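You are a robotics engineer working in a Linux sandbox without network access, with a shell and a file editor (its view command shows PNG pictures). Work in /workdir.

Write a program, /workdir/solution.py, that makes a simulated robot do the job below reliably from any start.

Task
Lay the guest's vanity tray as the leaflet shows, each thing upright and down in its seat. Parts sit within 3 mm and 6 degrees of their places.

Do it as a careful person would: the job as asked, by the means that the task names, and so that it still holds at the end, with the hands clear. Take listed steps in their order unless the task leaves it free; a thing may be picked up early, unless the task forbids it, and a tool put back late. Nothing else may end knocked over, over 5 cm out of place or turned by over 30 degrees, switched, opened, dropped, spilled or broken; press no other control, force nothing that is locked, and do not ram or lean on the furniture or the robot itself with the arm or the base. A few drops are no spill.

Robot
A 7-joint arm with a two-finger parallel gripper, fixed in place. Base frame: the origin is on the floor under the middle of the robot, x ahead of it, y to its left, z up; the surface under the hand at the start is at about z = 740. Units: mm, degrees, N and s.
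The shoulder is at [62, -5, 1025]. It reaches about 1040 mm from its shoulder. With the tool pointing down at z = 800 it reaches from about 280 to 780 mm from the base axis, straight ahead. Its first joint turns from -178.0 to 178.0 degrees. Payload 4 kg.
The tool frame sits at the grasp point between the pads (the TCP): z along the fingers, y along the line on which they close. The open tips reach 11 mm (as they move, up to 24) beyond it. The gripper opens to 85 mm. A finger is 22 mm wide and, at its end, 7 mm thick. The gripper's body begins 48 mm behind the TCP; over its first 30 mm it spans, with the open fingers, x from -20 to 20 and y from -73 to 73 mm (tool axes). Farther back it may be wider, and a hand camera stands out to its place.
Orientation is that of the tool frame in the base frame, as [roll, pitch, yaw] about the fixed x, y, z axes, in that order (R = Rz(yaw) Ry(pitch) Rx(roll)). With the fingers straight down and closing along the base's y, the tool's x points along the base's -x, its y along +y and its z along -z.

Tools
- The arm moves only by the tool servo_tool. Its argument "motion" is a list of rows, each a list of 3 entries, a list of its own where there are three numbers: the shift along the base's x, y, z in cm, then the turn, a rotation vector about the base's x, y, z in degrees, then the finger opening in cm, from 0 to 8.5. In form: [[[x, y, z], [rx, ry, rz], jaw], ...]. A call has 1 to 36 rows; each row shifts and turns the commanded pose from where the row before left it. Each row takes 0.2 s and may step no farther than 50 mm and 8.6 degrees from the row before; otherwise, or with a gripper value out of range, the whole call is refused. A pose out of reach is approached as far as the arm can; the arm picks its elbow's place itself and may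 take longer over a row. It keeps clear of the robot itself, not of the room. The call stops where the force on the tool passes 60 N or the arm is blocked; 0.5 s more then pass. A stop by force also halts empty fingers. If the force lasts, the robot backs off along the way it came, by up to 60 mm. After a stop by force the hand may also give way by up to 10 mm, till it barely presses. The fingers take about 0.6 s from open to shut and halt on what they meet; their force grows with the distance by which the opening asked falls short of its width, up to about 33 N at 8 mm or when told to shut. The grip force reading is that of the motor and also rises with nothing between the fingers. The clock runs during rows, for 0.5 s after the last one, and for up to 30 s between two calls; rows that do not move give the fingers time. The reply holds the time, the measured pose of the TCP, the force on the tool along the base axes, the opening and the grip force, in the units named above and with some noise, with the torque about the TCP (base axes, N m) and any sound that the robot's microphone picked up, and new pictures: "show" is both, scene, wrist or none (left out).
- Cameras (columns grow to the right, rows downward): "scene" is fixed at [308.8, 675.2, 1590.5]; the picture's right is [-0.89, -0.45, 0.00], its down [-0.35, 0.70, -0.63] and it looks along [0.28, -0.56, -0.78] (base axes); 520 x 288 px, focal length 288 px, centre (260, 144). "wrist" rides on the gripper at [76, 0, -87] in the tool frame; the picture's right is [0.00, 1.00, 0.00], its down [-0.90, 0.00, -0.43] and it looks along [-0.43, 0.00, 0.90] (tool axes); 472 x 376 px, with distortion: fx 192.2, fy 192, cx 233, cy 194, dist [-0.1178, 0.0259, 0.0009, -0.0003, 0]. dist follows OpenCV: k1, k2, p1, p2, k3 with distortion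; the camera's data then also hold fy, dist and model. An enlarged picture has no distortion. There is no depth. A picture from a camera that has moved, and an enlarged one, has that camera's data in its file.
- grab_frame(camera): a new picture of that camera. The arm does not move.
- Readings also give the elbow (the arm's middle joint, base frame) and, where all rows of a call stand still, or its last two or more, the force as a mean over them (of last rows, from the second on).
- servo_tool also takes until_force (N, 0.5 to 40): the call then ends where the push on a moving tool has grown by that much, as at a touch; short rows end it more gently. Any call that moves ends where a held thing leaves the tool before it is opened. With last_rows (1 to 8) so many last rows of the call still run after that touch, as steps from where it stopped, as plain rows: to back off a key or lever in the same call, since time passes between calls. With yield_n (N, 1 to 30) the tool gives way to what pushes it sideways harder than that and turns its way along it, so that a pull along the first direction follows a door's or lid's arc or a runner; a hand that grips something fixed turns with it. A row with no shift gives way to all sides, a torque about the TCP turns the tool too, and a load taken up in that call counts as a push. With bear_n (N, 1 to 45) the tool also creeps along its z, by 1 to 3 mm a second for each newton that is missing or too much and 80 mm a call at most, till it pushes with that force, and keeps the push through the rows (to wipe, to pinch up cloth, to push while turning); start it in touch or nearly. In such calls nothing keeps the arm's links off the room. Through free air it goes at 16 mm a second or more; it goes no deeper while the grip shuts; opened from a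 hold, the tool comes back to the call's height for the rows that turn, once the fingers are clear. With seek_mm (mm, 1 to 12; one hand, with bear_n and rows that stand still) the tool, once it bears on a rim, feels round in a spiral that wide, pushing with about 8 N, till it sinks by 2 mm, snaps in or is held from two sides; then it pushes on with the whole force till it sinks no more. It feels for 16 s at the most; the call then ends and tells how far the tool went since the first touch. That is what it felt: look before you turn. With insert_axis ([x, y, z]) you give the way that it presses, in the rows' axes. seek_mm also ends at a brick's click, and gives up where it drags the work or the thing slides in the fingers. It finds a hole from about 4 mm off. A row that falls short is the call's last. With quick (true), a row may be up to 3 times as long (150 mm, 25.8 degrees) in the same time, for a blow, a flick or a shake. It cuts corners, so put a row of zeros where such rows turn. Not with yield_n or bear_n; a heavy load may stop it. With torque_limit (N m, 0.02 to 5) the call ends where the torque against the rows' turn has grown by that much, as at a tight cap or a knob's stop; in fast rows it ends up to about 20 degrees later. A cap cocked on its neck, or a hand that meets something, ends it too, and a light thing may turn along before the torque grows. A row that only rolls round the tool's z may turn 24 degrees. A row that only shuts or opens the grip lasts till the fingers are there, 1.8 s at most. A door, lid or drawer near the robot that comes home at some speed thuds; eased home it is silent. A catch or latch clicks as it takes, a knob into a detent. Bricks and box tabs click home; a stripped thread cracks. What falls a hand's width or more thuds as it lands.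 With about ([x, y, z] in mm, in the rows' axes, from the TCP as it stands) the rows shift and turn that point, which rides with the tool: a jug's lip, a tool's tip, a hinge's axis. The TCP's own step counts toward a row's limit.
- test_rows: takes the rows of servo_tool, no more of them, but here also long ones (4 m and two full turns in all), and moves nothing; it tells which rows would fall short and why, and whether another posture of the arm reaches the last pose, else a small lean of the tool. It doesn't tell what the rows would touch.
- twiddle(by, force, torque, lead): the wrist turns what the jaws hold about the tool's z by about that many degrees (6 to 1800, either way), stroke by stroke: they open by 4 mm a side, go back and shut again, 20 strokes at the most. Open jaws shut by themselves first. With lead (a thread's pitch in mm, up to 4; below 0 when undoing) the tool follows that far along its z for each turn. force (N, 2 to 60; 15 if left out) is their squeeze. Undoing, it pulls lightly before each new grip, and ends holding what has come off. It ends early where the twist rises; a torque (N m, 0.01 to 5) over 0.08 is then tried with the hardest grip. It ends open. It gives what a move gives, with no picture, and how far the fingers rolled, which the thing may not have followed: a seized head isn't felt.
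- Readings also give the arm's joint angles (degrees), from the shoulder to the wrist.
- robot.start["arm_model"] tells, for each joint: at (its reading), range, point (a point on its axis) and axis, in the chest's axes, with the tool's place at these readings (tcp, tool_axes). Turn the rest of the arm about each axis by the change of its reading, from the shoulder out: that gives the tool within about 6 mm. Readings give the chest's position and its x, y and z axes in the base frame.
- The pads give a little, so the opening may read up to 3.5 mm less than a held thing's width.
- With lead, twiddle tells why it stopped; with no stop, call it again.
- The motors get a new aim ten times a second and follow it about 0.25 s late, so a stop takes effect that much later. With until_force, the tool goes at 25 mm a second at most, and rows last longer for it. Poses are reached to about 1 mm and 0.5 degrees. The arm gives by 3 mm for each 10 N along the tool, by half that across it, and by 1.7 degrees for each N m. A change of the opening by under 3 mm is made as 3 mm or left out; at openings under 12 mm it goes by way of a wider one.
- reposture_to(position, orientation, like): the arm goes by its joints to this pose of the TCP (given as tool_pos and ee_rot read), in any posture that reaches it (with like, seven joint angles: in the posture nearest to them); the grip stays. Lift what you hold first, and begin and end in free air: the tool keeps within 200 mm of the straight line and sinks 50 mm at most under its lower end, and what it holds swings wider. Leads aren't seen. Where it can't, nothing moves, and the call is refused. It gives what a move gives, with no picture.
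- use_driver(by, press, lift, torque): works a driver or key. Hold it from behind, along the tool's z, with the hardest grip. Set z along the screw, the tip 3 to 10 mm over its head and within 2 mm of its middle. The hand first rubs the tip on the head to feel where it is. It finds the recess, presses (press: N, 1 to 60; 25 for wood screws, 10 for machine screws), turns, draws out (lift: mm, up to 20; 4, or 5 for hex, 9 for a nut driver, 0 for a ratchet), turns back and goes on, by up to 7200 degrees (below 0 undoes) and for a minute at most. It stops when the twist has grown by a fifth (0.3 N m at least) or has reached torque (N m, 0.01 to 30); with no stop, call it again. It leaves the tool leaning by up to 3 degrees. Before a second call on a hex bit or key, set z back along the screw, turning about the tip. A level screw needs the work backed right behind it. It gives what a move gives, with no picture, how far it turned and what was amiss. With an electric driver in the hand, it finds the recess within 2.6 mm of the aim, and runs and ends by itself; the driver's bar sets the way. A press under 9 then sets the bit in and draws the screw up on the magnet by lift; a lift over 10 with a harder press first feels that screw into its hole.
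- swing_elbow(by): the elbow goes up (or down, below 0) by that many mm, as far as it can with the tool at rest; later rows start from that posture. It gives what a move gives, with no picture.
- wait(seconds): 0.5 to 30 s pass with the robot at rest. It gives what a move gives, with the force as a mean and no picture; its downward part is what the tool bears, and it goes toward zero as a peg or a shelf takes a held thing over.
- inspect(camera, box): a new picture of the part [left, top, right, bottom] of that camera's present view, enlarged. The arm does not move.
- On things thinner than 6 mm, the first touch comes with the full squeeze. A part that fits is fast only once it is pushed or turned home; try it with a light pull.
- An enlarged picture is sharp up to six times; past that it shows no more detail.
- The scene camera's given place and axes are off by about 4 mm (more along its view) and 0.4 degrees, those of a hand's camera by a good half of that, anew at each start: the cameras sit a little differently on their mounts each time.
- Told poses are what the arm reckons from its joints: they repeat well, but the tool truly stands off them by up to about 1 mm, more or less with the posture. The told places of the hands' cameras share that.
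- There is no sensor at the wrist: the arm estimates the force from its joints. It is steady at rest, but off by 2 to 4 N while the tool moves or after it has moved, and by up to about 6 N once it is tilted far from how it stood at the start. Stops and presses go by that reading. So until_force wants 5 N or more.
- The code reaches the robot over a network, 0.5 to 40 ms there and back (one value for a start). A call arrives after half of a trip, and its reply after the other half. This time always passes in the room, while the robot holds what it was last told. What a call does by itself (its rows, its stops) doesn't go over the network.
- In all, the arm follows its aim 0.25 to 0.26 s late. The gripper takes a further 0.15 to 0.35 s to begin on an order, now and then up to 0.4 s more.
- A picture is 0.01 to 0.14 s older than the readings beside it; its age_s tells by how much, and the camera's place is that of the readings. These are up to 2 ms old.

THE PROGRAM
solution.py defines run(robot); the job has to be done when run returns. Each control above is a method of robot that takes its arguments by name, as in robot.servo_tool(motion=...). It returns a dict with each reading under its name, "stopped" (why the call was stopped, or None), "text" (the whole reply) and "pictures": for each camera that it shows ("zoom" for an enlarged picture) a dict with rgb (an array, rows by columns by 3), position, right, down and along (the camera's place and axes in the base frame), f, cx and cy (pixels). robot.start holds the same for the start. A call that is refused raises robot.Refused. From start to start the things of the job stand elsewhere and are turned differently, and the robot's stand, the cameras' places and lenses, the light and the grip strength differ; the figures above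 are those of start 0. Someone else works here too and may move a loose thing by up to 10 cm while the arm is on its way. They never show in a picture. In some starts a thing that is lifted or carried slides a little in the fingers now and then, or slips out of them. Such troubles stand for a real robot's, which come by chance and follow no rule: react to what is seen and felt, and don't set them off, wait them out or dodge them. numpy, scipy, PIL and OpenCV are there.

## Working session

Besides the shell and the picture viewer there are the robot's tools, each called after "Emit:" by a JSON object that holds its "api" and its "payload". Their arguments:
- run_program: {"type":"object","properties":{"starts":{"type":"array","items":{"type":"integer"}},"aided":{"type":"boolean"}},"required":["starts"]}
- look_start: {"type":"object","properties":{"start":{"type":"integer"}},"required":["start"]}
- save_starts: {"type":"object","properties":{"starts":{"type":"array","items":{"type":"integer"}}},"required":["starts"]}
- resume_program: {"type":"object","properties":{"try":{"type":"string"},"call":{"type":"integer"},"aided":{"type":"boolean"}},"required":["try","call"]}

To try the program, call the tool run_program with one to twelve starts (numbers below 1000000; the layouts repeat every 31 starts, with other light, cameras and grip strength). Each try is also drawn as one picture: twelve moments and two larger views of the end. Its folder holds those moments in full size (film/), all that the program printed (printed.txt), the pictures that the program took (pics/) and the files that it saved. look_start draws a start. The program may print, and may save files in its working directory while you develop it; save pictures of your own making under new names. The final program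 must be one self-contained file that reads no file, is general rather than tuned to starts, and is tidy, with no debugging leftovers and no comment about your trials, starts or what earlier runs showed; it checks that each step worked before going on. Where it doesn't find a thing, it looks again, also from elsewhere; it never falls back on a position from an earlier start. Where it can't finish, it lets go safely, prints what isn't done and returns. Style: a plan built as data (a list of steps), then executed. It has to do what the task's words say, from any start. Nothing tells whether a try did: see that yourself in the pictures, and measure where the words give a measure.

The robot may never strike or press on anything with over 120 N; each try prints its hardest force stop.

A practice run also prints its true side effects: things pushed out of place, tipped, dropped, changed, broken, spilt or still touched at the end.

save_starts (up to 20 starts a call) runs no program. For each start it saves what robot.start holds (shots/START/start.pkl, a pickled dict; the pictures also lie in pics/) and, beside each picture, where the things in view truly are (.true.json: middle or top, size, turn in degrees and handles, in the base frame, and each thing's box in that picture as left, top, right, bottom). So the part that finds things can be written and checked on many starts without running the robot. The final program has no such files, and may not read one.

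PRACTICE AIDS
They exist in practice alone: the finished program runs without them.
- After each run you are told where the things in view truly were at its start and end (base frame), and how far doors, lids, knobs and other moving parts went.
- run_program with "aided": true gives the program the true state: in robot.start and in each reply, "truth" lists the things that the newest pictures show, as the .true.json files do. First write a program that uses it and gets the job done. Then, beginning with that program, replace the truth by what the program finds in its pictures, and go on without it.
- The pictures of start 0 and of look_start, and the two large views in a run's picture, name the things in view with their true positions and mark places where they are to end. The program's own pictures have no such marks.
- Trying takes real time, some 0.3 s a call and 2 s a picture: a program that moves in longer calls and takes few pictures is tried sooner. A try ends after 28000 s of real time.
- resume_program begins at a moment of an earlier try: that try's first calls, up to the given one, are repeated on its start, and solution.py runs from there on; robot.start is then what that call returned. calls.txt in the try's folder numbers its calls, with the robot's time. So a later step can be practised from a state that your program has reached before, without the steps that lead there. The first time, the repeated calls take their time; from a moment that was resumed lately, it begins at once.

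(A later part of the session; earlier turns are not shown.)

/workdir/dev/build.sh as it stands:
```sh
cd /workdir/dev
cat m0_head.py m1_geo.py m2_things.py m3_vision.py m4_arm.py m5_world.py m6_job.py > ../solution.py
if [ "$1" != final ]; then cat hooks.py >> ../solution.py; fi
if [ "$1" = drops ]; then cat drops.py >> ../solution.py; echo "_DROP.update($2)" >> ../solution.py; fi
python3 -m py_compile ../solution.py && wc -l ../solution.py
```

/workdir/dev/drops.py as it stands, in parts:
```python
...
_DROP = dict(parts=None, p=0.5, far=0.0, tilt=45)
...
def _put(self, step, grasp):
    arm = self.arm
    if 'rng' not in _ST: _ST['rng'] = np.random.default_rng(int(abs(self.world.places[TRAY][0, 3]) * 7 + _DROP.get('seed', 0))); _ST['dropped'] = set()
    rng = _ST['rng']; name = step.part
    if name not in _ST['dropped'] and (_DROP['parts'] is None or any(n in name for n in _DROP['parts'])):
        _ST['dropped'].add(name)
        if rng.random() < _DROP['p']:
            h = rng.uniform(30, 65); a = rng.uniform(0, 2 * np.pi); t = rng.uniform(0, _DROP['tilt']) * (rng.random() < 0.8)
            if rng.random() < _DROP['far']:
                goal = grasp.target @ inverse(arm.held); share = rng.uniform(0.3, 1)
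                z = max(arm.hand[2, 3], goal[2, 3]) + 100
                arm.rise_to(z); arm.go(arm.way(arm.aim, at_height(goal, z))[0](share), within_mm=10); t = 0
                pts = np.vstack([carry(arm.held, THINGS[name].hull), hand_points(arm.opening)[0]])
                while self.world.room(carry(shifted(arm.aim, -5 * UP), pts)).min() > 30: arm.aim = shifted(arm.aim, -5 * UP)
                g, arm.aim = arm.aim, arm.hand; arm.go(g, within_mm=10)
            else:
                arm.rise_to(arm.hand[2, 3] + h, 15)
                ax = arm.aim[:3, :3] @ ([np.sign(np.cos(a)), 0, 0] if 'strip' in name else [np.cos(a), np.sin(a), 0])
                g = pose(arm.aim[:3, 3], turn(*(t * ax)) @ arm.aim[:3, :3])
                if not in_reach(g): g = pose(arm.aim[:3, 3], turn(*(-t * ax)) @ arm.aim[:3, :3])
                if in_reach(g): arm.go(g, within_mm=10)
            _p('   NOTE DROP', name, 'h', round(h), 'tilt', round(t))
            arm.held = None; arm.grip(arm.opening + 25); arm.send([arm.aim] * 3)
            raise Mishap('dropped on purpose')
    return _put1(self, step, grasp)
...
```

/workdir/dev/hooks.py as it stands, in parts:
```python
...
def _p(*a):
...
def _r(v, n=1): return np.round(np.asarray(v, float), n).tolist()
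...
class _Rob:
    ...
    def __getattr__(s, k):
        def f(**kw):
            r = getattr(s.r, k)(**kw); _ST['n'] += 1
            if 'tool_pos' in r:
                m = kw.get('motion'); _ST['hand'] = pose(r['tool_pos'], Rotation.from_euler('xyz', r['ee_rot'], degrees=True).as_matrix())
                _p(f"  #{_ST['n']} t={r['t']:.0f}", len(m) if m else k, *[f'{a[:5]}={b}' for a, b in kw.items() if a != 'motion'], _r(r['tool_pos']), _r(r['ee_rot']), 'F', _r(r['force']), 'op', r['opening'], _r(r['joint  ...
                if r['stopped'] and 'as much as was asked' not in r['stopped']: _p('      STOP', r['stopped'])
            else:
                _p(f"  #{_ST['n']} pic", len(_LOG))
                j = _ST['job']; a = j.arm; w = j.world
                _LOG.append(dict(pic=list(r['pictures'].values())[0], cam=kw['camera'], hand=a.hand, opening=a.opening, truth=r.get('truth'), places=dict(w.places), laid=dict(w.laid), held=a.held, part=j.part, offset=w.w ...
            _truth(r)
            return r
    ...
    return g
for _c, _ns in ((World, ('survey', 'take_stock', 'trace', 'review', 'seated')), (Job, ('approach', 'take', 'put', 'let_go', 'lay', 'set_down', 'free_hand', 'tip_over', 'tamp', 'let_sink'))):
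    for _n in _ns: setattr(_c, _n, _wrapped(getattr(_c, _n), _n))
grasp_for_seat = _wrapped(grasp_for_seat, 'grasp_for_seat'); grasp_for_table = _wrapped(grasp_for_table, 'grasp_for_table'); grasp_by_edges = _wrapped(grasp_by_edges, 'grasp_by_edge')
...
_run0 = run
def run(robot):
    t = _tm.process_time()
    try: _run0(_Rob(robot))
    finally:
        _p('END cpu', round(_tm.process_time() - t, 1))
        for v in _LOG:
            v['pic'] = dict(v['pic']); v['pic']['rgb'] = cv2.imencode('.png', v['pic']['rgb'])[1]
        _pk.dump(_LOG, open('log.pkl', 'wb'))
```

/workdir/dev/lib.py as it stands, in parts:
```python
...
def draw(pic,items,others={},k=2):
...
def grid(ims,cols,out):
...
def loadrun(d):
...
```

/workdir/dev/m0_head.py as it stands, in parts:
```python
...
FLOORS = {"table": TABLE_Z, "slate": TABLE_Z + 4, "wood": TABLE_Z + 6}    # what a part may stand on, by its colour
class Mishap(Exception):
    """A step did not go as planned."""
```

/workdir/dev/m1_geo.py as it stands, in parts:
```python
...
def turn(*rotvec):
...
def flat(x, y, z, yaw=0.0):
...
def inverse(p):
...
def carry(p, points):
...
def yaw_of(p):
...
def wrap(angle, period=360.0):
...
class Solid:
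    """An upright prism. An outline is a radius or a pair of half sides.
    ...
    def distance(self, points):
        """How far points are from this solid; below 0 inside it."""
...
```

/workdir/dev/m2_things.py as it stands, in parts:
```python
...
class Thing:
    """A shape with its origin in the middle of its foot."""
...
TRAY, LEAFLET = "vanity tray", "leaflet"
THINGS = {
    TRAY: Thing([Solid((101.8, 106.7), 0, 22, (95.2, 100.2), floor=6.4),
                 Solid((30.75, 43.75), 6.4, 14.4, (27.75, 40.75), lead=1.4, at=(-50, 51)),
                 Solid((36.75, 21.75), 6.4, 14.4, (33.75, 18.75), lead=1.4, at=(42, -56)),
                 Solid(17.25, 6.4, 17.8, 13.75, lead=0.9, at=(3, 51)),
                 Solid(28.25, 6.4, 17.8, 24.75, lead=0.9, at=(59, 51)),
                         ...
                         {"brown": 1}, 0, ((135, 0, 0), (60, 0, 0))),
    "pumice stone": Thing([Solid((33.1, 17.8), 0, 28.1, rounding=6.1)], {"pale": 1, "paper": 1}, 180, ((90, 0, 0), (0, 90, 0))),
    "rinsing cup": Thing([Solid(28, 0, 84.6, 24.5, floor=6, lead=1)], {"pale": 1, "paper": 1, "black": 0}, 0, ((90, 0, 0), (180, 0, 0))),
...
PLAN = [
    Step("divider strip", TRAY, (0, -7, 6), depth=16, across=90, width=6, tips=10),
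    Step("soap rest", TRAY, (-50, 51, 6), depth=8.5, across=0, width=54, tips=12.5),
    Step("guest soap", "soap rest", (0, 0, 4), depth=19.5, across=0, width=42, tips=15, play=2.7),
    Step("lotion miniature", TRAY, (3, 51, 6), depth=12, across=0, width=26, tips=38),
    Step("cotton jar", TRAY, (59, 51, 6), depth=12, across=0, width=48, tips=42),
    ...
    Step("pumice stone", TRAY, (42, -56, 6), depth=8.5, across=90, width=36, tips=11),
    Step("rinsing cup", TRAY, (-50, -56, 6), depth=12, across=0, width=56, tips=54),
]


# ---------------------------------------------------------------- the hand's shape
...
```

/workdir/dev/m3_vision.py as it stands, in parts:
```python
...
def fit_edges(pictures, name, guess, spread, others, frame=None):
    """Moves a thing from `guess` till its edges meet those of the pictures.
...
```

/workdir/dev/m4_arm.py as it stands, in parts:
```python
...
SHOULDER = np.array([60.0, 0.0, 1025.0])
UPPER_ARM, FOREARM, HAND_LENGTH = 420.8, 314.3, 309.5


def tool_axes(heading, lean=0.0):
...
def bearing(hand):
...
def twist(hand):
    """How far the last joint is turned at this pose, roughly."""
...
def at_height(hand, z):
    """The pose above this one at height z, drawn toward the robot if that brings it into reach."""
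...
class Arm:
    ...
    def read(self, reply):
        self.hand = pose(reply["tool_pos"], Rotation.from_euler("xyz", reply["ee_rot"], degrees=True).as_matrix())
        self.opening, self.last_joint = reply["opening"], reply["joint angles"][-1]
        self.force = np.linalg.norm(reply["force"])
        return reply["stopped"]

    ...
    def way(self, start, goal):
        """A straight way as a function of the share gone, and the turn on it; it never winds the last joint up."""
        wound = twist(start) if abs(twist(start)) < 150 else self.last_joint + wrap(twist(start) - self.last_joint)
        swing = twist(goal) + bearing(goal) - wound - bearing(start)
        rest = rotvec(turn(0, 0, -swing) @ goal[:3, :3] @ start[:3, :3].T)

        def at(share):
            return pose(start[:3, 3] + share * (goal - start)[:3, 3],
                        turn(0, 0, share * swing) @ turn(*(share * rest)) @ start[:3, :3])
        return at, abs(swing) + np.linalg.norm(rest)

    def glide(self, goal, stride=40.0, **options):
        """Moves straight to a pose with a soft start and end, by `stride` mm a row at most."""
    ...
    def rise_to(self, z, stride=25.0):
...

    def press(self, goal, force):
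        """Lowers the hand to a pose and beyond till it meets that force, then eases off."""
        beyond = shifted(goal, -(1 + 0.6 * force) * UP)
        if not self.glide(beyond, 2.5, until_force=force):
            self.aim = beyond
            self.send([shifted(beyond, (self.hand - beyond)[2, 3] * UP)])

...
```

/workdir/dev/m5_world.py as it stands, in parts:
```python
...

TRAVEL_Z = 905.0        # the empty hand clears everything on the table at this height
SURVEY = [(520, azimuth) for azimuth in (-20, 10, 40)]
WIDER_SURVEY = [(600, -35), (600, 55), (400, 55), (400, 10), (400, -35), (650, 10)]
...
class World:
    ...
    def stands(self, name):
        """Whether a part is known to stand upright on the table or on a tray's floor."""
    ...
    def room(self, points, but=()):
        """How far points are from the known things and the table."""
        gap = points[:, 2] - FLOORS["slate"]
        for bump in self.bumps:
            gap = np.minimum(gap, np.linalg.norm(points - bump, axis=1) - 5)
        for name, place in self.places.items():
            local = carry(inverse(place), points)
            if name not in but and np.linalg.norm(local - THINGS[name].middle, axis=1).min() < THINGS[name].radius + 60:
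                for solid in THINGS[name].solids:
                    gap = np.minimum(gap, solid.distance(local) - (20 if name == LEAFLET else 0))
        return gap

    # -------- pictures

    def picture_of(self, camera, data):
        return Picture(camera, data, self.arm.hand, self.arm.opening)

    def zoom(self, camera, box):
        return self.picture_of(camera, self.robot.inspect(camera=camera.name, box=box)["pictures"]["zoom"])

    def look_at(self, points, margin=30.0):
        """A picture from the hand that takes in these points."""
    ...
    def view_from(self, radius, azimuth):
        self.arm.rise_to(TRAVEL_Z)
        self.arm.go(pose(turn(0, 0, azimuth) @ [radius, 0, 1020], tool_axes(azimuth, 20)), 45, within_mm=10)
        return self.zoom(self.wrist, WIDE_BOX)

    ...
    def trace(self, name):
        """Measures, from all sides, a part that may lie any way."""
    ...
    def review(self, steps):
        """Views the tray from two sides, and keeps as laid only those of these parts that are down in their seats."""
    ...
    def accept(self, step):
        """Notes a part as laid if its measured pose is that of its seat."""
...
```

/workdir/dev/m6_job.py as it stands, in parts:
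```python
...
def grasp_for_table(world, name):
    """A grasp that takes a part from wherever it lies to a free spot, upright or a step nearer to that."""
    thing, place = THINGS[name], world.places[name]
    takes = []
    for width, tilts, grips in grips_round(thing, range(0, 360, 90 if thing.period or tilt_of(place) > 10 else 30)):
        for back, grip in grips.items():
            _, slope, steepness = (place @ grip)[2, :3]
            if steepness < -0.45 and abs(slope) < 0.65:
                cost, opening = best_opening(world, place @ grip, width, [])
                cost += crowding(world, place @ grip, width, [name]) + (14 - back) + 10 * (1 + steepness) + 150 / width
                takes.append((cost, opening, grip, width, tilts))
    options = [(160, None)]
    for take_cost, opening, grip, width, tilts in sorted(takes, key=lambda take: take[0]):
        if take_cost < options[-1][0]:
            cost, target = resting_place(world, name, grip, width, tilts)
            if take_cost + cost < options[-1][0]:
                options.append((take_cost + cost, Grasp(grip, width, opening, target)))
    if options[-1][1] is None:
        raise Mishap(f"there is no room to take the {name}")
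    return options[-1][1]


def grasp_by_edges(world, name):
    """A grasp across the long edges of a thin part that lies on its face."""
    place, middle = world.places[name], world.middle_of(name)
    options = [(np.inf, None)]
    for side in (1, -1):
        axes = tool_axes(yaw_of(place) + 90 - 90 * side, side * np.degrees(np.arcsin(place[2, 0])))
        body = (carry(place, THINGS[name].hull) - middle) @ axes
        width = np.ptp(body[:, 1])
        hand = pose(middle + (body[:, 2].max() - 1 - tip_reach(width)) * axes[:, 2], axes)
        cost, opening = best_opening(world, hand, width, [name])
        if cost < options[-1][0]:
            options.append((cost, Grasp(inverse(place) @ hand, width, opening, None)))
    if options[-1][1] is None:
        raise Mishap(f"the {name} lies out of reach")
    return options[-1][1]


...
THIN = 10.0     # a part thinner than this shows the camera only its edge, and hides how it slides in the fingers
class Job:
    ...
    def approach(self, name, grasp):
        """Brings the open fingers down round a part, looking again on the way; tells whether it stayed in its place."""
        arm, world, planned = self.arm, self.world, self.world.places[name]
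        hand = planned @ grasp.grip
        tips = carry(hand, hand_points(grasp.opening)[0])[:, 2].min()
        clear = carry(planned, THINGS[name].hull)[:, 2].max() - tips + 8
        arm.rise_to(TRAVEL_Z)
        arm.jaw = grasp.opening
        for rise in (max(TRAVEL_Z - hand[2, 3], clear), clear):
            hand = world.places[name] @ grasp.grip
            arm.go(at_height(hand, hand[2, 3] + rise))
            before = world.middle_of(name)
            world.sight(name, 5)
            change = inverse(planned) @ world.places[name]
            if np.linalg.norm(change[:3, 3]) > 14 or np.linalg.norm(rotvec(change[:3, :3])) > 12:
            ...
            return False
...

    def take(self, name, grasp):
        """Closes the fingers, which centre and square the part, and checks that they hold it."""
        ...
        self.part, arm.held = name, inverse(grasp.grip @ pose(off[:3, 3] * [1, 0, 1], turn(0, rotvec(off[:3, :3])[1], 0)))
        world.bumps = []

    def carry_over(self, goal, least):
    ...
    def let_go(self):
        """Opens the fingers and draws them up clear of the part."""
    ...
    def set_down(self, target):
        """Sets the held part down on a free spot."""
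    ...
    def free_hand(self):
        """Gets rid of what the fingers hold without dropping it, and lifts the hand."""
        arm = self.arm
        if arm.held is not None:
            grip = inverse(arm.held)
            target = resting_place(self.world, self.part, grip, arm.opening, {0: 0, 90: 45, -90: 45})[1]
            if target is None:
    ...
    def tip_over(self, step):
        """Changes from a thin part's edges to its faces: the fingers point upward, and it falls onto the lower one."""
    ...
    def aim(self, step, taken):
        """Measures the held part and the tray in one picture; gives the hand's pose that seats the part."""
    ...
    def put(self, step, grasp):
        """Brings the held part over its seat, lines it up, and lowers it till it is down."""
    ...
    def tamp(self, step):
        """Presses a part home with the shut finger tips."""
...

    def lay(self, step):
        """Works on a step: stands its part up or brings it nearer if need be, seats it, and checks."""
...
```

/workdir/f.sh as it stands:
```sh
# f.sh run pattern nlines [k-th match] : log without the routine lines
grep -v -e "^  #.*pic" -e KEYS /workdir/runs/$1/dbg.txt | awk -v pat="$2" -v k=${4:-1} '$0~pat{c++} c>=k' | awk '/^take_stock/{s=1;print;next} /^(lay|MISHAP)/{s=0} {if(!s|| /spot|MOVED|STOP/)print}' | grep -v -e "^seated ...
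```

```bash
cd /workdir/dev; cat > cal4.py <<'EOF'
from lib import *
import sys,os
name=[n for n in THINGS if sys.argv[1] in n][0]
step=[s for s in PLAN if s.part==name][0]
sets=[]
for d in sorted(glob.glob('/workdir/runs/01[134]*')):
    L=loadrun(os.path.basename(d)); T={}; nrev=0
    for i,v in enumerate(L):
        T.update(v['T']); t=v['T'].get(name)
        if not t or t['tilt']>0 or v['held'] is not None: continue
        fs=[f for f in v['fits'] if f[0]==name]
        if fs and 'approach' in v['stack'] and abs(t['foot_top_z'][0]-744)<.6 and fs[-1][2]>.7 and abs(fs[-1][1][2,3]-744)<.3 and v['hand'][2,3]<880:
            sets.append(('a',[v['P']],fs[-1][1],fs[-1][5]))
        if fs and 'review' in v['stack'] and 'review' in L[i-1]['stack'] and nrev<2 and abs(t['foot_top_z'][0]-(746 if 'pum' in name else 750))<.6 and L[i-1]['fits'] and abs(fs[0][1][2,3]-t['foot_top_z'][0])<1 and np.linalg.norm(fs[0][1][:2,3]-t['centre'][:2])<5:
            vs=[L[i-1],v]; tray=np.mean([u['fits'][0][1] for u in vs],0); tray=flat(*tray[:2,3],740,yaw_of(tray))
            if abs(vs[0]['n']-v['n'])>3: continue
            for u in vs: u['P'].told=tray@inverse(u['fits'][0][1])@u['P'].told
            sets.append(('r',[u['P'] for u in vs],fs[0][1],fs[0][5])); nrev+=1
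print(len(sets),sum(s[0]=='r' for s in sets))
s0=THINGS[name].solids[0]
def cost(p):
    THINGS[name]=Thing([Solid((p[0],p[1]),0,p[2],rounding=p[3])],THINGS[name].colours,180)
    tot={'a':[],'r':[]}
    for k,P,pl,oth in sets: tot[k].append(fit_edges(P,name,pl,(.5,.5,0,0,0,.7),oth).score)
    return np.mean(tot['a']),np.mean(tot['r'])
p=np.array([*s0.outline,s0.z1,s0.rounding]); best=cost(p); print(p,best,flush=True)
moves=[[1,0,0,0],[0,1,0,0],[0,0,1.5,0],[0,0,0,2],[.6,.6,0,3],[0,0,1.5,2],[.5,.5,1,4]]
for h in (.4,.2):
  for it in range(3):
    imp=False
    for m in moves:
        for s in (1,-1):
            q=p+s*h*np.array(m); c=cost(q)
            if sum(c)>sum(best)+.001: p,best,imp=q,c,True; print(np.round(p,2),np.round(best,3),flush=True); break
    if not imp: break
EOF
(timeout 550 python3 cal4.py pumice > /tmp/a.txt & timeout 550 python3 cal4.py guest > /tmp/b.txt; wait); cat /tmp/a.txt /tmp/b.txt
```

```text
51 36
[33.1 17.8 28.1  6.1] (np.float64(0.46961333354314166), np.float64(0.48645808547735214))
[33.5 17.8 28.1  6.1] [0.494 0.5  ]
[33.5 18.2 28.1  6.1] [0.561 0.506]
[33.5 18.2 27.5  6.1] [0.566 0.503]
[33.26 17.96 27.5   4.9 ] [0.577 0.518]
[33.26 17.96 27.2   4.9 ] [0.58  0.516]
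[33.26 17.96 26.9   4.5 ] [0.586 0.52 ]
55 33
[21.  34.  32.   7.5] (np.float64(0.8263505345041101), np.float64(0.8042544668371027))
```

```bash
cd /workdir/dev; cat > t_z.py <<'EOF'
from lib import *
ims=[]; name='pumice stone'
for r in ('013_start14','013_start16','013_start17','014_start2'):
    L=loadrun(r)
    v=[v for v in L if 'approach' in v['stack'] and any(f[0]==name for f in v['fits'])][1]
    f=[f for f in v['fits'] if f[0]==name][-1]; k=1.6
    im=draw(v['P'],[(name,f[1])],f[5],k=k); ims.append(im[:520,180:580])
    v=[v for v in L if 'put' in v['stack'] and any(f[0]==name for f in v['fits'])][0]
    f=[f for f in v['fits'] if f[0]==name][0]
    im=draw(v['P'],[(name,f[1])],f[5],k=k); ims.append(im[:520,180:580])
grid(ims,4,'a.png')
EOF
python3 t_z.py
```

```text
(no output)
```

View /workdir/v/a.png

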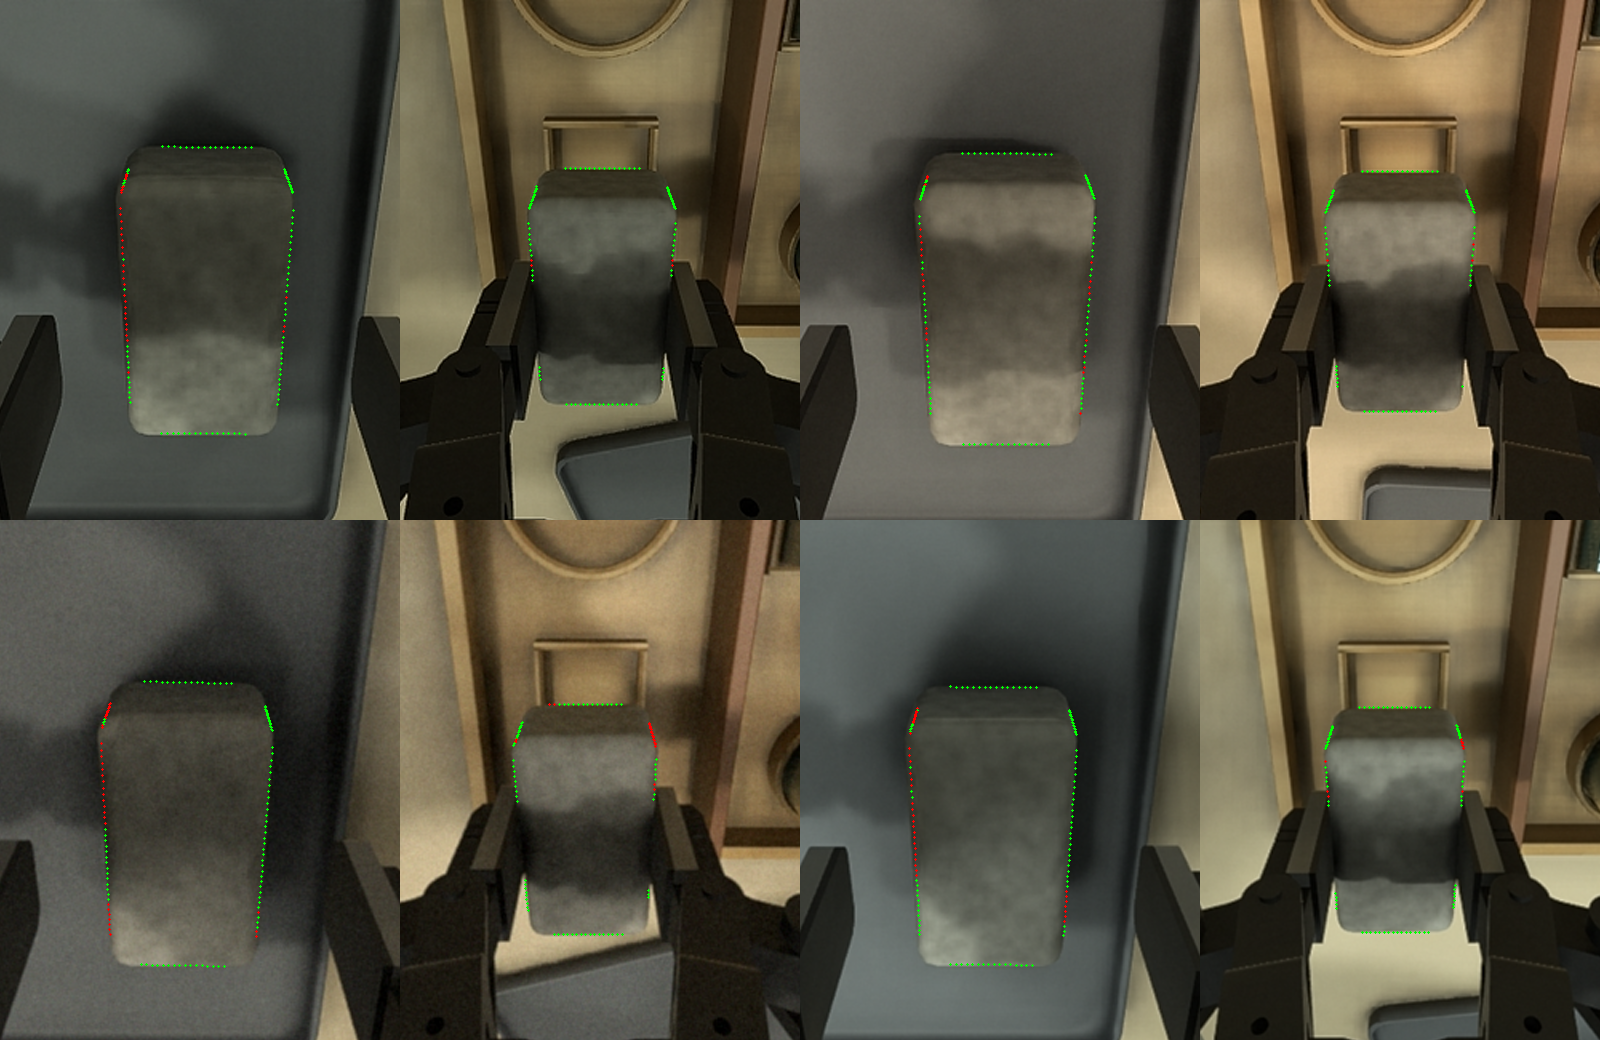

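```bash
cd /workdir; sed -i 's/Solid((33.1, 17.8), 0, 28.1, rounding=6.1)/Solid((33.2, 18), 0, 27.6, rounding=5)/' dev/m2_things.py; bash f.sh 014_start3 "NOTE DROP" 200 | grep -v -e spot -e "^trace" -e "op 85" -e "op 84" -e free_hand -e take_stock -e "^lay" | head -52; cd dev; python3 t_crop.py 014_start3 divider trace 0 4 1; python3 - <<'EOF'
from lib import *
L=loadrun('014_start3'); name='divider strip'
vs=[v for v in L if 'trace' in v['stack']][:4]+[v for v in L if 'approach' in v['stack']][2:4]
grid([draw(v['P'],[(name,[f for f in v['fits'] if f[0]==name][-1][1])],v['places'],k=1.1) for v in vs],3,'a.png')
EOF
```

```text
   NOTE DROP divider strip h 58 tilt 11
  #26 t=48 1 [614.7, 350.0, 837.3] [-168.8, 0.0, -1.8] F [-1.2, -0.3, 0.8] op 30.7   
      MOVED divider strip [614.0, 329.0, 754.0] yaw 178.0 tilt 114 [744.0, 764.0] was [615.0, 353.0, 821.0]
  #27 t=49 3 [614.7, 350.0, 837.3] [-168.8, 0.0, -1.8] F [-1.1, -0.3, 0.8] op 30.7   
MISHAP lay dropped on purpose
  #28 t=50 1 [614.7, 350.0, 837.3] [-168.8, 0.0, -1.8] F [-1.1, -0.3, 0.7] op 40.8   
  #29 t=52 4 [614.7, 349.9, 905.2] [-168.7, 0.0, -1.8] F [0.7, -1.3, -0.8] op 40.8   
      fit divider strip (2, 2, 2, 3, 3, 3) q=0.85/0.59 [613.8, 311.3, 748.3] yaw 178.1 tilt 67.2 by [0.1, 0.9, 1.6]
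grasp_by_edge divider strip
   NOTE lean 0 opening 59.0950923134187 target 
approach divider strip
  #48 t=94 15 [614.0, 328.3, 903.8] [179.7, -0.1, -2.0] F [-0.3, 0.9, 0.6] op 58.9   
      fit divider strip (5, 5, 0, 0, 0, 2.6) q=0.79/0.59 [613.9, 311.3, 748.3] yaw 178.1 tilt 67.2 by [0.1, 0.0, 0.0]
  #50 t=96 4 [613.9, 327.5, 790.5] [179.7, -0.1, -2.1] F [-0.3, 2.1, 0.6] op 58.9   
      fit divider strip (5, 5, 0, 0, 0, 2.6) q=0.85/0.51 [613.8, 311.3, 748.3] yaw 178.1 tilt 67.2 by [-0.1, 0.0, 0.0]
  #52 t=98 7 until=8 [614.2, 327.3, 769.2] [-180.0, 0.1, -1.8] F [-0.7, 0.0, 2.0] op 58.9   
take divider strip
  #53 t=103 1 [614.8, 326.2, 769.9] [179.9, 0.1, -1.8] F [0.5, -2.1, 2.9] op 37.6   
      TRUTH soap rest [558.0, 445.0, 756.0] yaw -92.0 tilt 0 [744.0, 768.0] was [558.0, 443.0, 756.0]
      TRUTH guest soap [678.0, 441.0, 760.0] yaw -92.0 tilt 0 [744.0, 776.0] was [678.0, 438.0, 760.0]
MISHAP take the fingers did not close on the divider strip
  #54 t=105 1 [614.3, 328.3, 769.7] [179.9, 0.1, -1.8] F [-0.2, 0.5, 2.0] op 48.0   
  #55 t=107 8 [614.4, 327.7, 905.4] [-179.9, 0.0, -1.7] F [0.3, 0.0, 1.2] op 48.0   
      fit divider strip (2, 2, 2, 3, 3, 3) q=0.81/0.52 [614.6, 344.3, 758.6] yaw -1.4 tilt 103.1 by [-0.1, 0.2, 0.5]
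grasp_by_edge divider strip
   NOTE lean 0 opening 60.091711514963734 target 
approach divider strip
  #74 t=147 15 [614.4, 327.7, 904.7] [179.9, -0.8, -1.5] F [-1.2, -0.1, 1.7] op 60.0   
      fit divider strip (5, 5, 0, 0, 0, 2.6) q=0.92/0.55 [613.6, 310.2, 750.5] yaw -1.3 tilt 76.9 by [-0.3, 0.7, 0.0]
  #76 t=148 4 [613.8, 328.5, 788.2] [179.9, -0.8, -1.6] F [-0.3, 0.5, 3.0] op 60.0   
      fit divider strip (5, 5, 0, 0, 0, 2.6) q=0.76/0.50 [614.0, 310.6, 750.5] yaw -1.3 tilt 76.9 by [0.4, 0.4, 0.0]
  #78 t=150 6 until=8 [614.2, 329.2, 771.5] [179.9, -0.8, -1.6] F [-0.8, 1.7, 0.3] op 60.0   
take divider strip
  #79 t=156 1 [614.6, 328.1, 771.8] [-180.0, -0.8, -1.6] F [0.7, -1.0, 0.6] op 37.6   
      TRUTH soap parts tray [617.0, 410.0, 748.0] yaw -92.0 tilt 0 [740.0, 756.0] was [617.0, 408.0, 748.0]
tip_over divider strip
  #80 t=159 11 [613.9, 328.8, 905.0] [-180.0, -0.8, -1.4] F [-1.1, -0.4, 0.4] op 25.9 [20.0, 56.0, -31.0, 49.0, 26.0, 80.0, -45.0]  
      TRUTH divider strip [615.0, 335.0, 755.0] yaw 179.0 tilt 117 [744.0, 766.0] was [615.0, 330.0, 754.0]
      TRUTH guest soap [676.0, 445.0, 760.0] yaw -91.0 tilt 0 [744.0, 776.0] was [678.0, 443.0, 760.0]
MISHAP tip_over the part slipped out of the fingers
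      fit divider strip (2, 2, 2, 3, 3, 3) q=0.75/0.48 [615.6, 349.5, 763.0] yaw -1.3 tilt 100.0 by [-0.0, 0.0, 0.1]
grasp_by_edge divider strip
   NOTE lean -0 opening 60.19337584015098 target 
approach divider strip
  #99 t=200 15 [614.9, 331.6, 904.0] [179.8, 0.0, -1.2] F [-0.8, 1.2, 1.2] op 60.5   
      fit divider strip (5, 5, 0, 0, 0, 2.6) q=0.92/0.66 [614.6, 314.1, 756.8] yaw -1.4 tilt 80.0 by [-0.2, -0.2, 0.0]
  #101 t=202 4 [614.5, 331.3, 792.2] [179.8, 0.0, -1.3] F [-1.0, -0.7, 0.6] op 60.5   
      fit divider strip (5, 5, 0, 0, 0, 2.6) q=0.89/0.56 [614.4, 314.2, 756.8] yaw -1.4 tilt 80.0 by [-0.2, 0.1, 0.0]
  #103 t=203 4 until=8 [615.0, 331.5, 778.0] [179.8, -0.1, -1.3] F [-1.4, 2.2, 2.5] op 60.5   
take divider strip
  #104 t=205 1 [614.8, 332.0, 778.1] [-179.7, 0.3, -1.3] F [-0.7, 3.3, 1.4] op 26.4   
      MOVED divider strip [614.0, 328.0, 754.0] yaw 179.0 tilt 112 [744.0, 763.0] was [615.0, 335.0, 755.0]
41 [614.0, 329.0, 754.0] 114 [614.3 327.8 755.3] 67 0.85
43 [614.0, 329.0, 754.0] 114 [614.3 327.8 755.3] 67 0.85
45 [614.0, 329.0, 754.0] 114 [614.3 327.8 755.3] 67 0.85
47 [614.0, 329.0, 754.0] 114 [614.3 327.8 755.3] 67 0.85
```

View /workdir/v/a.png

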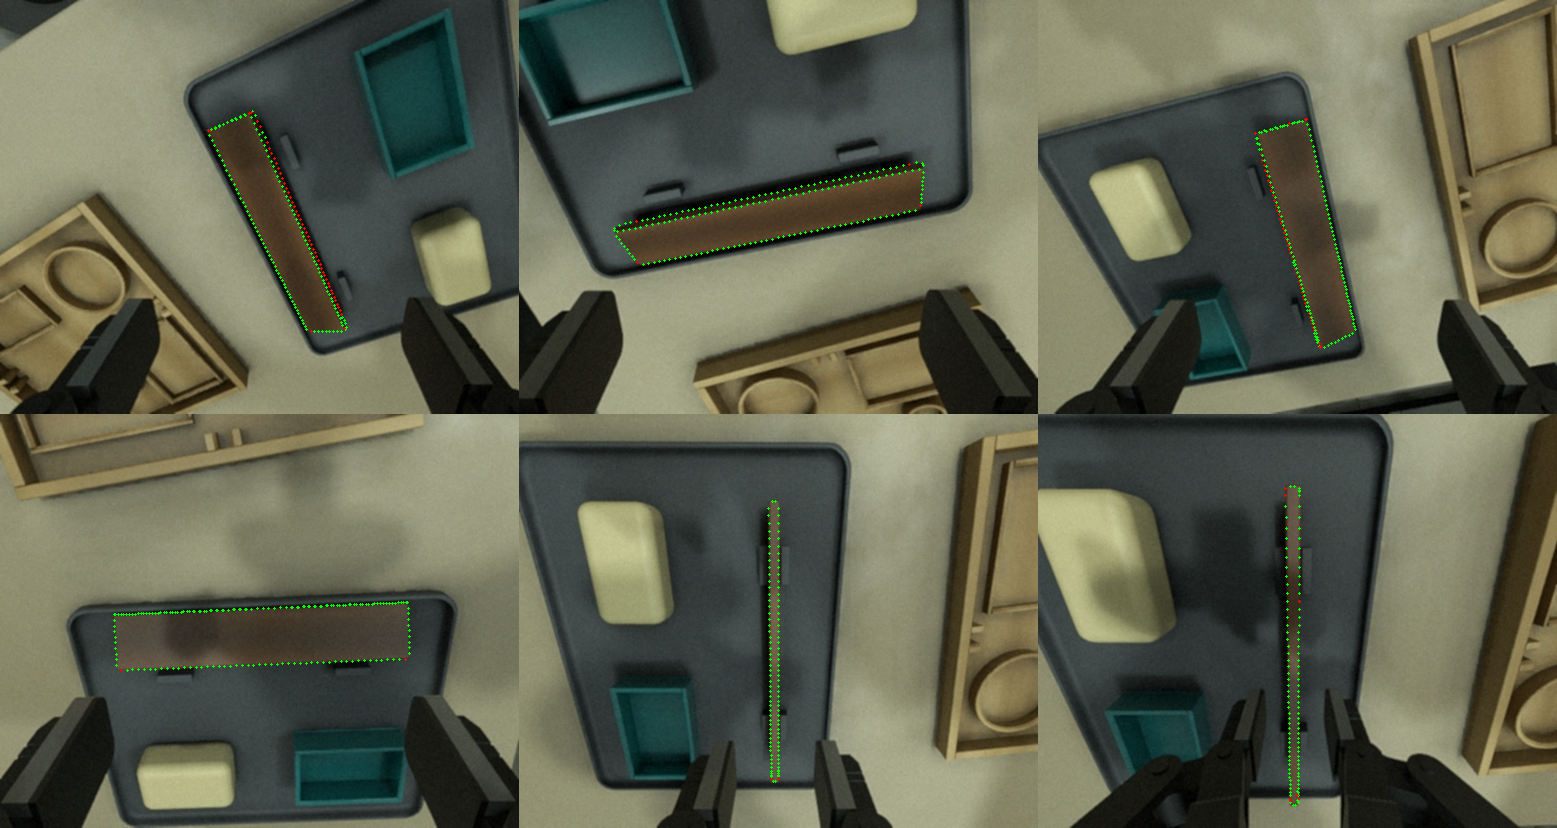

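```bash
cd /workdir/dev; python3 - <<'EOF'
s=open('m4_arm.py').read()
s=s.replace('''        self.opening, self.last_joint = reply["opening"], reply["joint angles"][-1]
''','''        self.opening, self.joints = reply["opening"], reply["joint angles"]
''')
s=s.replace('self.last_joint + wrap(twist(start) - self.last_joint)','self.joints[6] + wrap(twist(start) - self.joints[6])')
s=s.replace('''    def press(self, goal, force):''','''    def withdraw(self):
        """Lifts the hand over everything, and straightens the arm if it has drifted into a twisted posture."""
        if max(abs(self.joints[2]), abs(self.joints[4])) > 70 or self.joints[5] < 0:
            self.glide(at_height(self.aim, max(self.aim[2, 3], TRAVEL_Z + 90)), 25)
            heading = bearing(self.hand)
            self.read(self.robot.reposture_to(position=(turn(0, 0, heading) @ [520, 0, 1020]).tolist(),
                                              orientation=[180, 0, heading], like=[heading, 25, 0, 80, 0, 75, 0]))
            self.aim = self.hand
        self.rise_to(TRAVEL_Z)

    def press(self, goal, force):''')
s=s.replace('''HAND_LENGTH = 420.8, 314.3, 309.5
''','''HAND_LENGTH = 420.8, 314.3, 309.5
TRAVEL_Z = 905.0        # the empty hand clears everything on the table at this height
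''')
open('m4_arm.py','w').write(s)

s=open('m5_world.py').read()
s=s.replace('''TRAVEL_Z = 905.0        # the empty hand clears everything on the table at this height
''','')
s=s.replace('self.arm.rise_to(TRAVEL_Z)','self.arm.withdraw()')
s=s.replace('''        """How far points are from the known things and the table."""
        gap = points[:, 2] - FLOORS["slate"]
''','''        """How far points are from the floor and from the known things but some."""
        feet = [carry(self.places[name], THINGS[name].hull)[:, 2].min() for name in but if name in self.places]
        gap = points[:, 2] - min([FLOORS["slate"]] + feet)
''')
s=s.replace('''    # -------- pictures
''','''    def neighbours(self, name):
        """The parts within a finger's reach of this one that have nothing in them, the nearest first."""
        hull, gaps = carry(self.places[name], THINGS[name].hull), {}
        for other in set(STEPS) & set(self.places) - self.vague - {name} - {STEPS[part].base for part in self.laid}:
            gaps[other] = min(solid.distance(carry(inverse(self.places[other]), hull)).min() for solid in THINGS[other].solids)
        return sorted((other for other in gaps if gaps[other] < 40), key=gaps.get)

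    # -------- pictures
''')
open('m5_world.py','w').write(s)

s=open('m2_things.py').read()
s=s.replace('''depth=12, across=0, width=56, tips=54),
]
''','''depth=12, across=0, width=56, tips=54),
]
STEPS = {step.part: step for step in PLAN}
''')
open('m2_things.py','w').write(s)

s=open('m6_job.py').read()
s=s.replace('''    if options[-1][1] is None:
        raise Mishap(f"there is no room to take the {name}")
''','')
s=s.replace('''    if options[-1][1] is None:
        raise Mishap(f"the {name} lies out of reach")
''','')
s=s.replace("    options = [(np.inf, None)]\n    for side in (1, -1):","    options = [(60, None)]\n    for side in (1, -1):")
s=s.replace("        arm.rise_to(TRAVEL_Z)\n        arm.jaw = grasp.opening","        arm.withdraw()\n        arm.jaw = grasp.opening")
s=s.replace('''        if arm.held is not None:
            grip = inverse(arm.held)''','''        if arm.held is not None:
            arm.withdraw()
            grip = inverse(arm.held)''')
s=s.replace('''        arm.rise_to(TRAVEL_Z)
        arm.jaw = 85.0''','''        arm.withdraw()
        arm.jaw = 85.0''')
a=s.index('    def lay(self, step):'); b=s.index('def run(robot):')
s=s[:a]+'''    def move_aside(self, name):
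        """Works a part toward standing upright on a free spot; tells whether there is room to take it."""
        world = self.world
        on_its_face = STEPS[name].width < THIN and abs(world.places[name][2, 1]) > 0.64
        grasp = grasp_by_edges(world, name) if on_its_face else grasp_for_table(world, name)
        if grasp and self.approach(name, grasp):
            self.take(name, grasp)
            if on_its_face:
                self.tip_over(STEPS[name])
                self.free_hand()
            else:
                self.set_down(grasp.target)
        return grasp is not None

    def lay(self, step):
        """Works on a step: stands its part up or makes room for it if need be, seats it, and checks."""
        world, name = self.world, step.part
        for _ in range(8):
            if name not in world.places:
                raise Mishap(f"the {name} does not show")
            if name in world.vague:
                world.trace(name)
                if world.accept(step):
                    return
            grasp = grasp_for_seat(world, step) if world.stands(name) else None
            if grasp is None:
                if not any(self.move_aside(part) for part in [name, *world.neighbours(name)]):
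                    world.vague.add(name)
                    raise Mishap(f"there is no room to take the {name}")
            elif self.approach(name, grasp):
                self.take(name, grasp)
                self.put(step, grasp)
                self.let_go()
                if step.tight:
                    self.tamp(step)
                world.laid[name] = inverse(world.places[TRAY]) @ world.places[name]
                world.review([step])
                if name in world.laid:
                    return
        raise Mishap(f"the {name} could not be seated")


'''+s[b:]
s=s.replace('''        world.bumps = []
''','''        world.laid.pop(name, None)
        world.bumps = []
''')
open('m6_job.py','w').write(s)

s=open('hooks.py').read()
s=s.replace("_r(r['joint angles'], 0) if 'tip_over' in _ST['stack'] else ''","'J' + ','.join(str(int(a)) for a in r['joint angles'])")
s=s.replace("'tip_over', 'tamp'","'tip_over', 'move_aside', 'tamp'")
s=s.replace("""                if r['stopped'] and""","""                if 'out of reach' in r['text']: _p('      STOP short', r['text'].split('out of reach')[1][:130].split('\\n')[0])
                if k == 'reposture_to': _p('   NOTE reposture')
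                if r['stopped'] and""")
s=s.replace("*[f'{a[:5]}={b}' for a, b in kw.items() if a != 'motion']","*[f'{a[:5]}={b}' for a, b in kw.items() if a != 'motion' and m]")
open('hooks.py','w').write(s)
s=open('drops.py').read()
s=s.replace("arm.grip(arm.opening + 25)","arm.grip(arm.opening + (25 if t else 4))")
s=s.replace("t = rng.uniform(0, _DROP['tilt']) * (rng.random() < 0.8)","t = rng.uniform(0, _DROP['tilt']) * (rng.random() < 0.8) * ('strip' not in name or _DROP.get('striptilt', 0))")
open('drops.py','w').write(s)
EOF
bash build.sh drops "p=0.6"
```

```text
1618 ../solution.py
```

Emit:
{"api": "run_program", "payload": {"starts": [5,6,7,8], "aided": true}}

```text
start 5: the program ran to its end; ended at 1500 s after 741 calls; force stops 0; side effects: none; picture: runs/016_start5/film.png
truly, at the start (base frame, mm): vanity tray middle [605.0, 103.0, 751.0], turned -74.0 degrees; divider strip middle [573.0, 298.0, 762.0], turned 178.0 degrees; soap rest middle [517.0, 390.0, 756.0], turned -92.0 degrees; guest soap middle [637.0, 386.0, 760.0], turned -92.0 degrees; lotion miniature middle [569.0, -168.0, 785.0], turned -79.0 degrees; cotton jar middle [671.0, -244.0, 780.0], turned -79.0 degrees; jar stopper middle [583.0, -262.0, 759.0], turned -79.0 degrees; pumice stone middle [503.0, -219.0, 758.0], turned -79.0 degrees; rinsing cup middle [653.0, -152.0, 786.0], turned -79.0 degrees; jar parts tray middle [588.0, -213.0, 746.0], turned -79.0 degrees
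truly, at the end (base frame, mm): vanity tray middle [607.0, 103.0, 751.0], turned -74.0 degrees; divider strip middle [601.0, 100.0, 764.0], turned 106.0 degrees; soap rest middle [642.0, 165.0, 758.0], turned -74.0 degrees; guest soap middle [643.0, 165.0, 766.0], turned -73.0 degrees; lotion miniature middle [657.0, 113.0, 787.0], turned -45.0 degrees; cotton jar middle [671.0, 59.0, 782.0], turned 44.0 degrees; jar stopper middle [451.0, -406.0, 755.0], turned -121.0 degrees; pumice stone middle [564.0, 46.0, 760.0], turned -74.0 degrees; rinsing cup middle [540.0, 136.0, 788.0], turned -175.0 degrees; jar parts tray middle [588.0, -213.0, 746.0], turned -79.0 degrees; soap parts tray middle [575.0, 353.0, 748.0], turned -92.0 degrees; vanity tray leaflet middle [949.0, 134.0, 873.0], turned -97.0 degrees
Trouble: dropped on purpose.
Trouble: dropped on purpose.
Trouble: dropped on purpose.
Trouble: the cotton jar is gone from its place.
Trouble: the cotton jar could not be seated.
Trouble: the jar stopper is gone from its place.
Trouble: dropped on purpose.
Trouble: the jar stopper does not go into its seat.
Trouble: the jar stopper does not go into its seat.
Trouble: the jar stopper does not go into its seat.
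Trouble: the jar stopper does not go into its seat.
Trouble: dropped on purpose.
Not laid: jar stopper.

start 6: the program ran to its end; ended at 738 s after 405 calls; force stops 0; side effects: none; picture: runs/016_start6/film.png
truly, at the start (base frame, mm): vanity tray middle [591.0, 73.0, 751.0], turned -73.0 degrees; divider strip middle [561.0, 288.0, 762.0], turned -173.0 degrees; soap rest middle [490.0, 369.0, 756.0], turned -83.0 degrees; guest soap middle [609.0, 385.0, 760.0], turned -83.0 degrees; lotion miniature middle [592.0, -165.0, 785.0], turned -101.0 degrees; cotton jar middle [659.0, -273.0, 780.0], turned -101.0 degrees; jar stopper middle [570.0, -256.0, 759.0], turned -101.0 degrees; pumice stone middle [512.0, -188.0, 758.0], turned -101.0 degrees; rinsing cup middle [676.0, -181.0, 786.0], turned -101.0 degrees; jar parts tray middle [594.0, -213.0, 746.0], turned -101.0 degrees; vanity tray leaflet middle [931.0, -24.0, 873.0], turned -109.0 degrees
truly, at the end (base frame, mm): vanity tray middle [593.0, 73.0, 751.0], turned -73.0 degrees; divider strip middle [586.0, 72.0, 764.0], turned 107.0 degrees; soap rest middle [628.0, 136.0, 758.0], turned -73.0 degrees; guest soap middle [628.0, 137.0, 766.0], turned 107.0 degrees; lotion miniature middle [643.0, 85.0, 787.0], turned 80.0 degrees; cotton jar middle [659.0, 32.0, 782.0], turned -43.0 degrees; jar stopper middle [659.0, 32.0, 825.0], turned -71.0 degrees; pumice stone middle [551.0, 16.0, 760.0], turned -74.0 degrees; rinsing cup middle [525.0, 106.0, 788.0], turned -84.0 degrees; soap parts tray middle [554.0, 342.0, 748.0], turned -83.0 degrees; vanity tray leaflet middle [931.0, -24.0, 873.0], turned -109.0 degrees; jar parts tray middle [595.0, -218.0, 746.0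], turned -99.0 degrees
Trouble: dropped on purpose.
Trouble: dropped on purpose.
Trouble: dropped on purpose.
Trouble: dropped on purpose.
Trouble: dropped on purpose.
Trouble: dropped on purpose.
The tray is laid.

start 7: the program ran to its end; ended at 990 s after 518 calls; force stops 0; side effects: none; picture: runs/016_start7/film.png
truly, at the start (base frame, mm): vanity tray middle [585.0, 190.0, 751.0], turned -92.0 degrees; divider strip middle [588.0, 374.0, 762.0], turned -177.0 degrees; soap rest middle [524.0, 460.0, 756.0], turned -87.0 degrees; guest soap middle [643.0, 467.0, 760.0], turned -87.0 degrees; lotion miniature middle [593.0, -28.0, 785.0], turned -87.0 degrees; cotton jar middle [684.0, -117.0, 780.0], turned -87.0 degrees; jar stopper middle [594.0, -123.0, 759.0], turned -87.0 degrees; pumice stone middle [521.0, -70.0, 758.0], turned -87.0 degrees; rinsing cup middle [678.0, -23.0, 786.0], turned -87.0 degrees; jar parts tray middle [606.0, -75.0, 746.0], turned -87.0 degrees
truly, at the end (base frame, mm): vanity tray middle [585.0, 190.0, 751.0], turned -92.0 degrees; divider strip middle [577.0, 190.0, 764.0], turned -92.0 degrees; soap rest middle [638.0, 238.0, 758.0], turned -92.0 degrees; guest soap middle [638.0, 239.0, 766.0], turned -92.0 degrees; cotton jar middle [634.0, 130.0, 782.0], turned -43.0 degrees; jar stopper middle [634.0, 130.0, 825.0], turned -59.0 degrees; pumice stone middle [528.0, 151.0, 760.0], turned 88.0 degrees; rinsing cup middle [531.0, 242.0, 788.0], turned 167.0 degrees; soap parts tray middle [585.0, 429.0, 748.0], turned -87.0 degrees; jar parts tray middle [606.0, -75.0, 746.0], turned -87.0 degrees; vanity tray leaflet middle [949.0, 95.0, 873.0], turned -74.0 degrees
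Trouble: the part slipped out of the fingers.
Trouble: the part slipped out of the fingers.
Trouble: dropped on purpose.
Trouble: the part slipped out of the fingers.
Trouble: the lotion miniature does not show.
Trouble: the lotion miniature does not show.
Trouble: the lotion miniature does not show.
Trouble: the lotion miniature does not show.
Trouble: dropped on purpose.
Not laid: lotion miniature.

start 8: the program ran to its end; ended at 786 s after 424 calls; force stops 0; side effects: none; picture: runs/016_start8/film.png
truly, at the start (base frame, mm): vanity tray middle [561.0, 165.0, 751.0], turned -97.0 degrees; divider strip middle [472.0, 384.0, 762.0], turned 161.0 degrees; soap rest middle [444.0, 489.0, 756.0], turned -109.0 degrees; guest soap middle [557.0, 450.0, 760.0], turned -109.0 degrees; lotion miniature middle [528.0, -84.0, 785.0], turned -70.0 degrees; cotton jar middle [639.0, -144.0, 780.0], turned -70.0 degrees; jar stopper middle [555.0, -174.0, 759.0], turned -70.0 degrees; pumice stone middle [470.0, -144.0, 758.0], turned -70.0 degrees; rinsing cup middle [608.0, -56.0, 786.0], turned -70.0 degrees; jar parts tray middle [553.0, -125.0, 746.0], turned -70.0 degrees; soap parts tray middle [489.0, 436.0, 748.0], turned -109.0 degrees; vanity tray leaflet middle [915.0, 268.0, 873.0], turned -107.0 degrees
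truly, at the end (base frame, mm): vanity tray middle [561.0, 165.0, 751.0], turned -97.0 degrees; divider strip middle [554.0, 167.0, 764.0], turned -97.0 degrees; soap rest middle [618.0, 210.0, 758.0], turned -97.0 degrees; guest soap middle [618.0, 210.0, 766.0], turned -97.0 degrees; lotion miniature middle [612.0, 156.0, 787.0], turned -47.0 degrees; cotton jar middle [606.0, 101.0, 782.0], turned -13.0 degrees; jar stopper middle [606.0, 102.0, 825.0], turned -50.0 degrees; pumice stone middle [501.0, 131.0, 760.0], turned 83.0 degrees; rinsing cup middle [512.0, 221.0, 788.0], turned -51.0 degrees; soap parts tray middle [489.0, 436.0, 748.0], turned -109.0 degrees; jar parts tray middle [553.0, -125.0, 746.0], turned -70.0 degrees; vanity tray leaflet middle [915.0, 268.0, 873.0], turned -107.0 degrees
Trouble: dropped on purpose.
Trouble: dropped on purpose.
Trouble: dropped on purpose.
Trouble: dropped on purpose.
Trouble: dropped on purpose.
Trouble: the part slipped out of the fingers.
The tray is laid.
```

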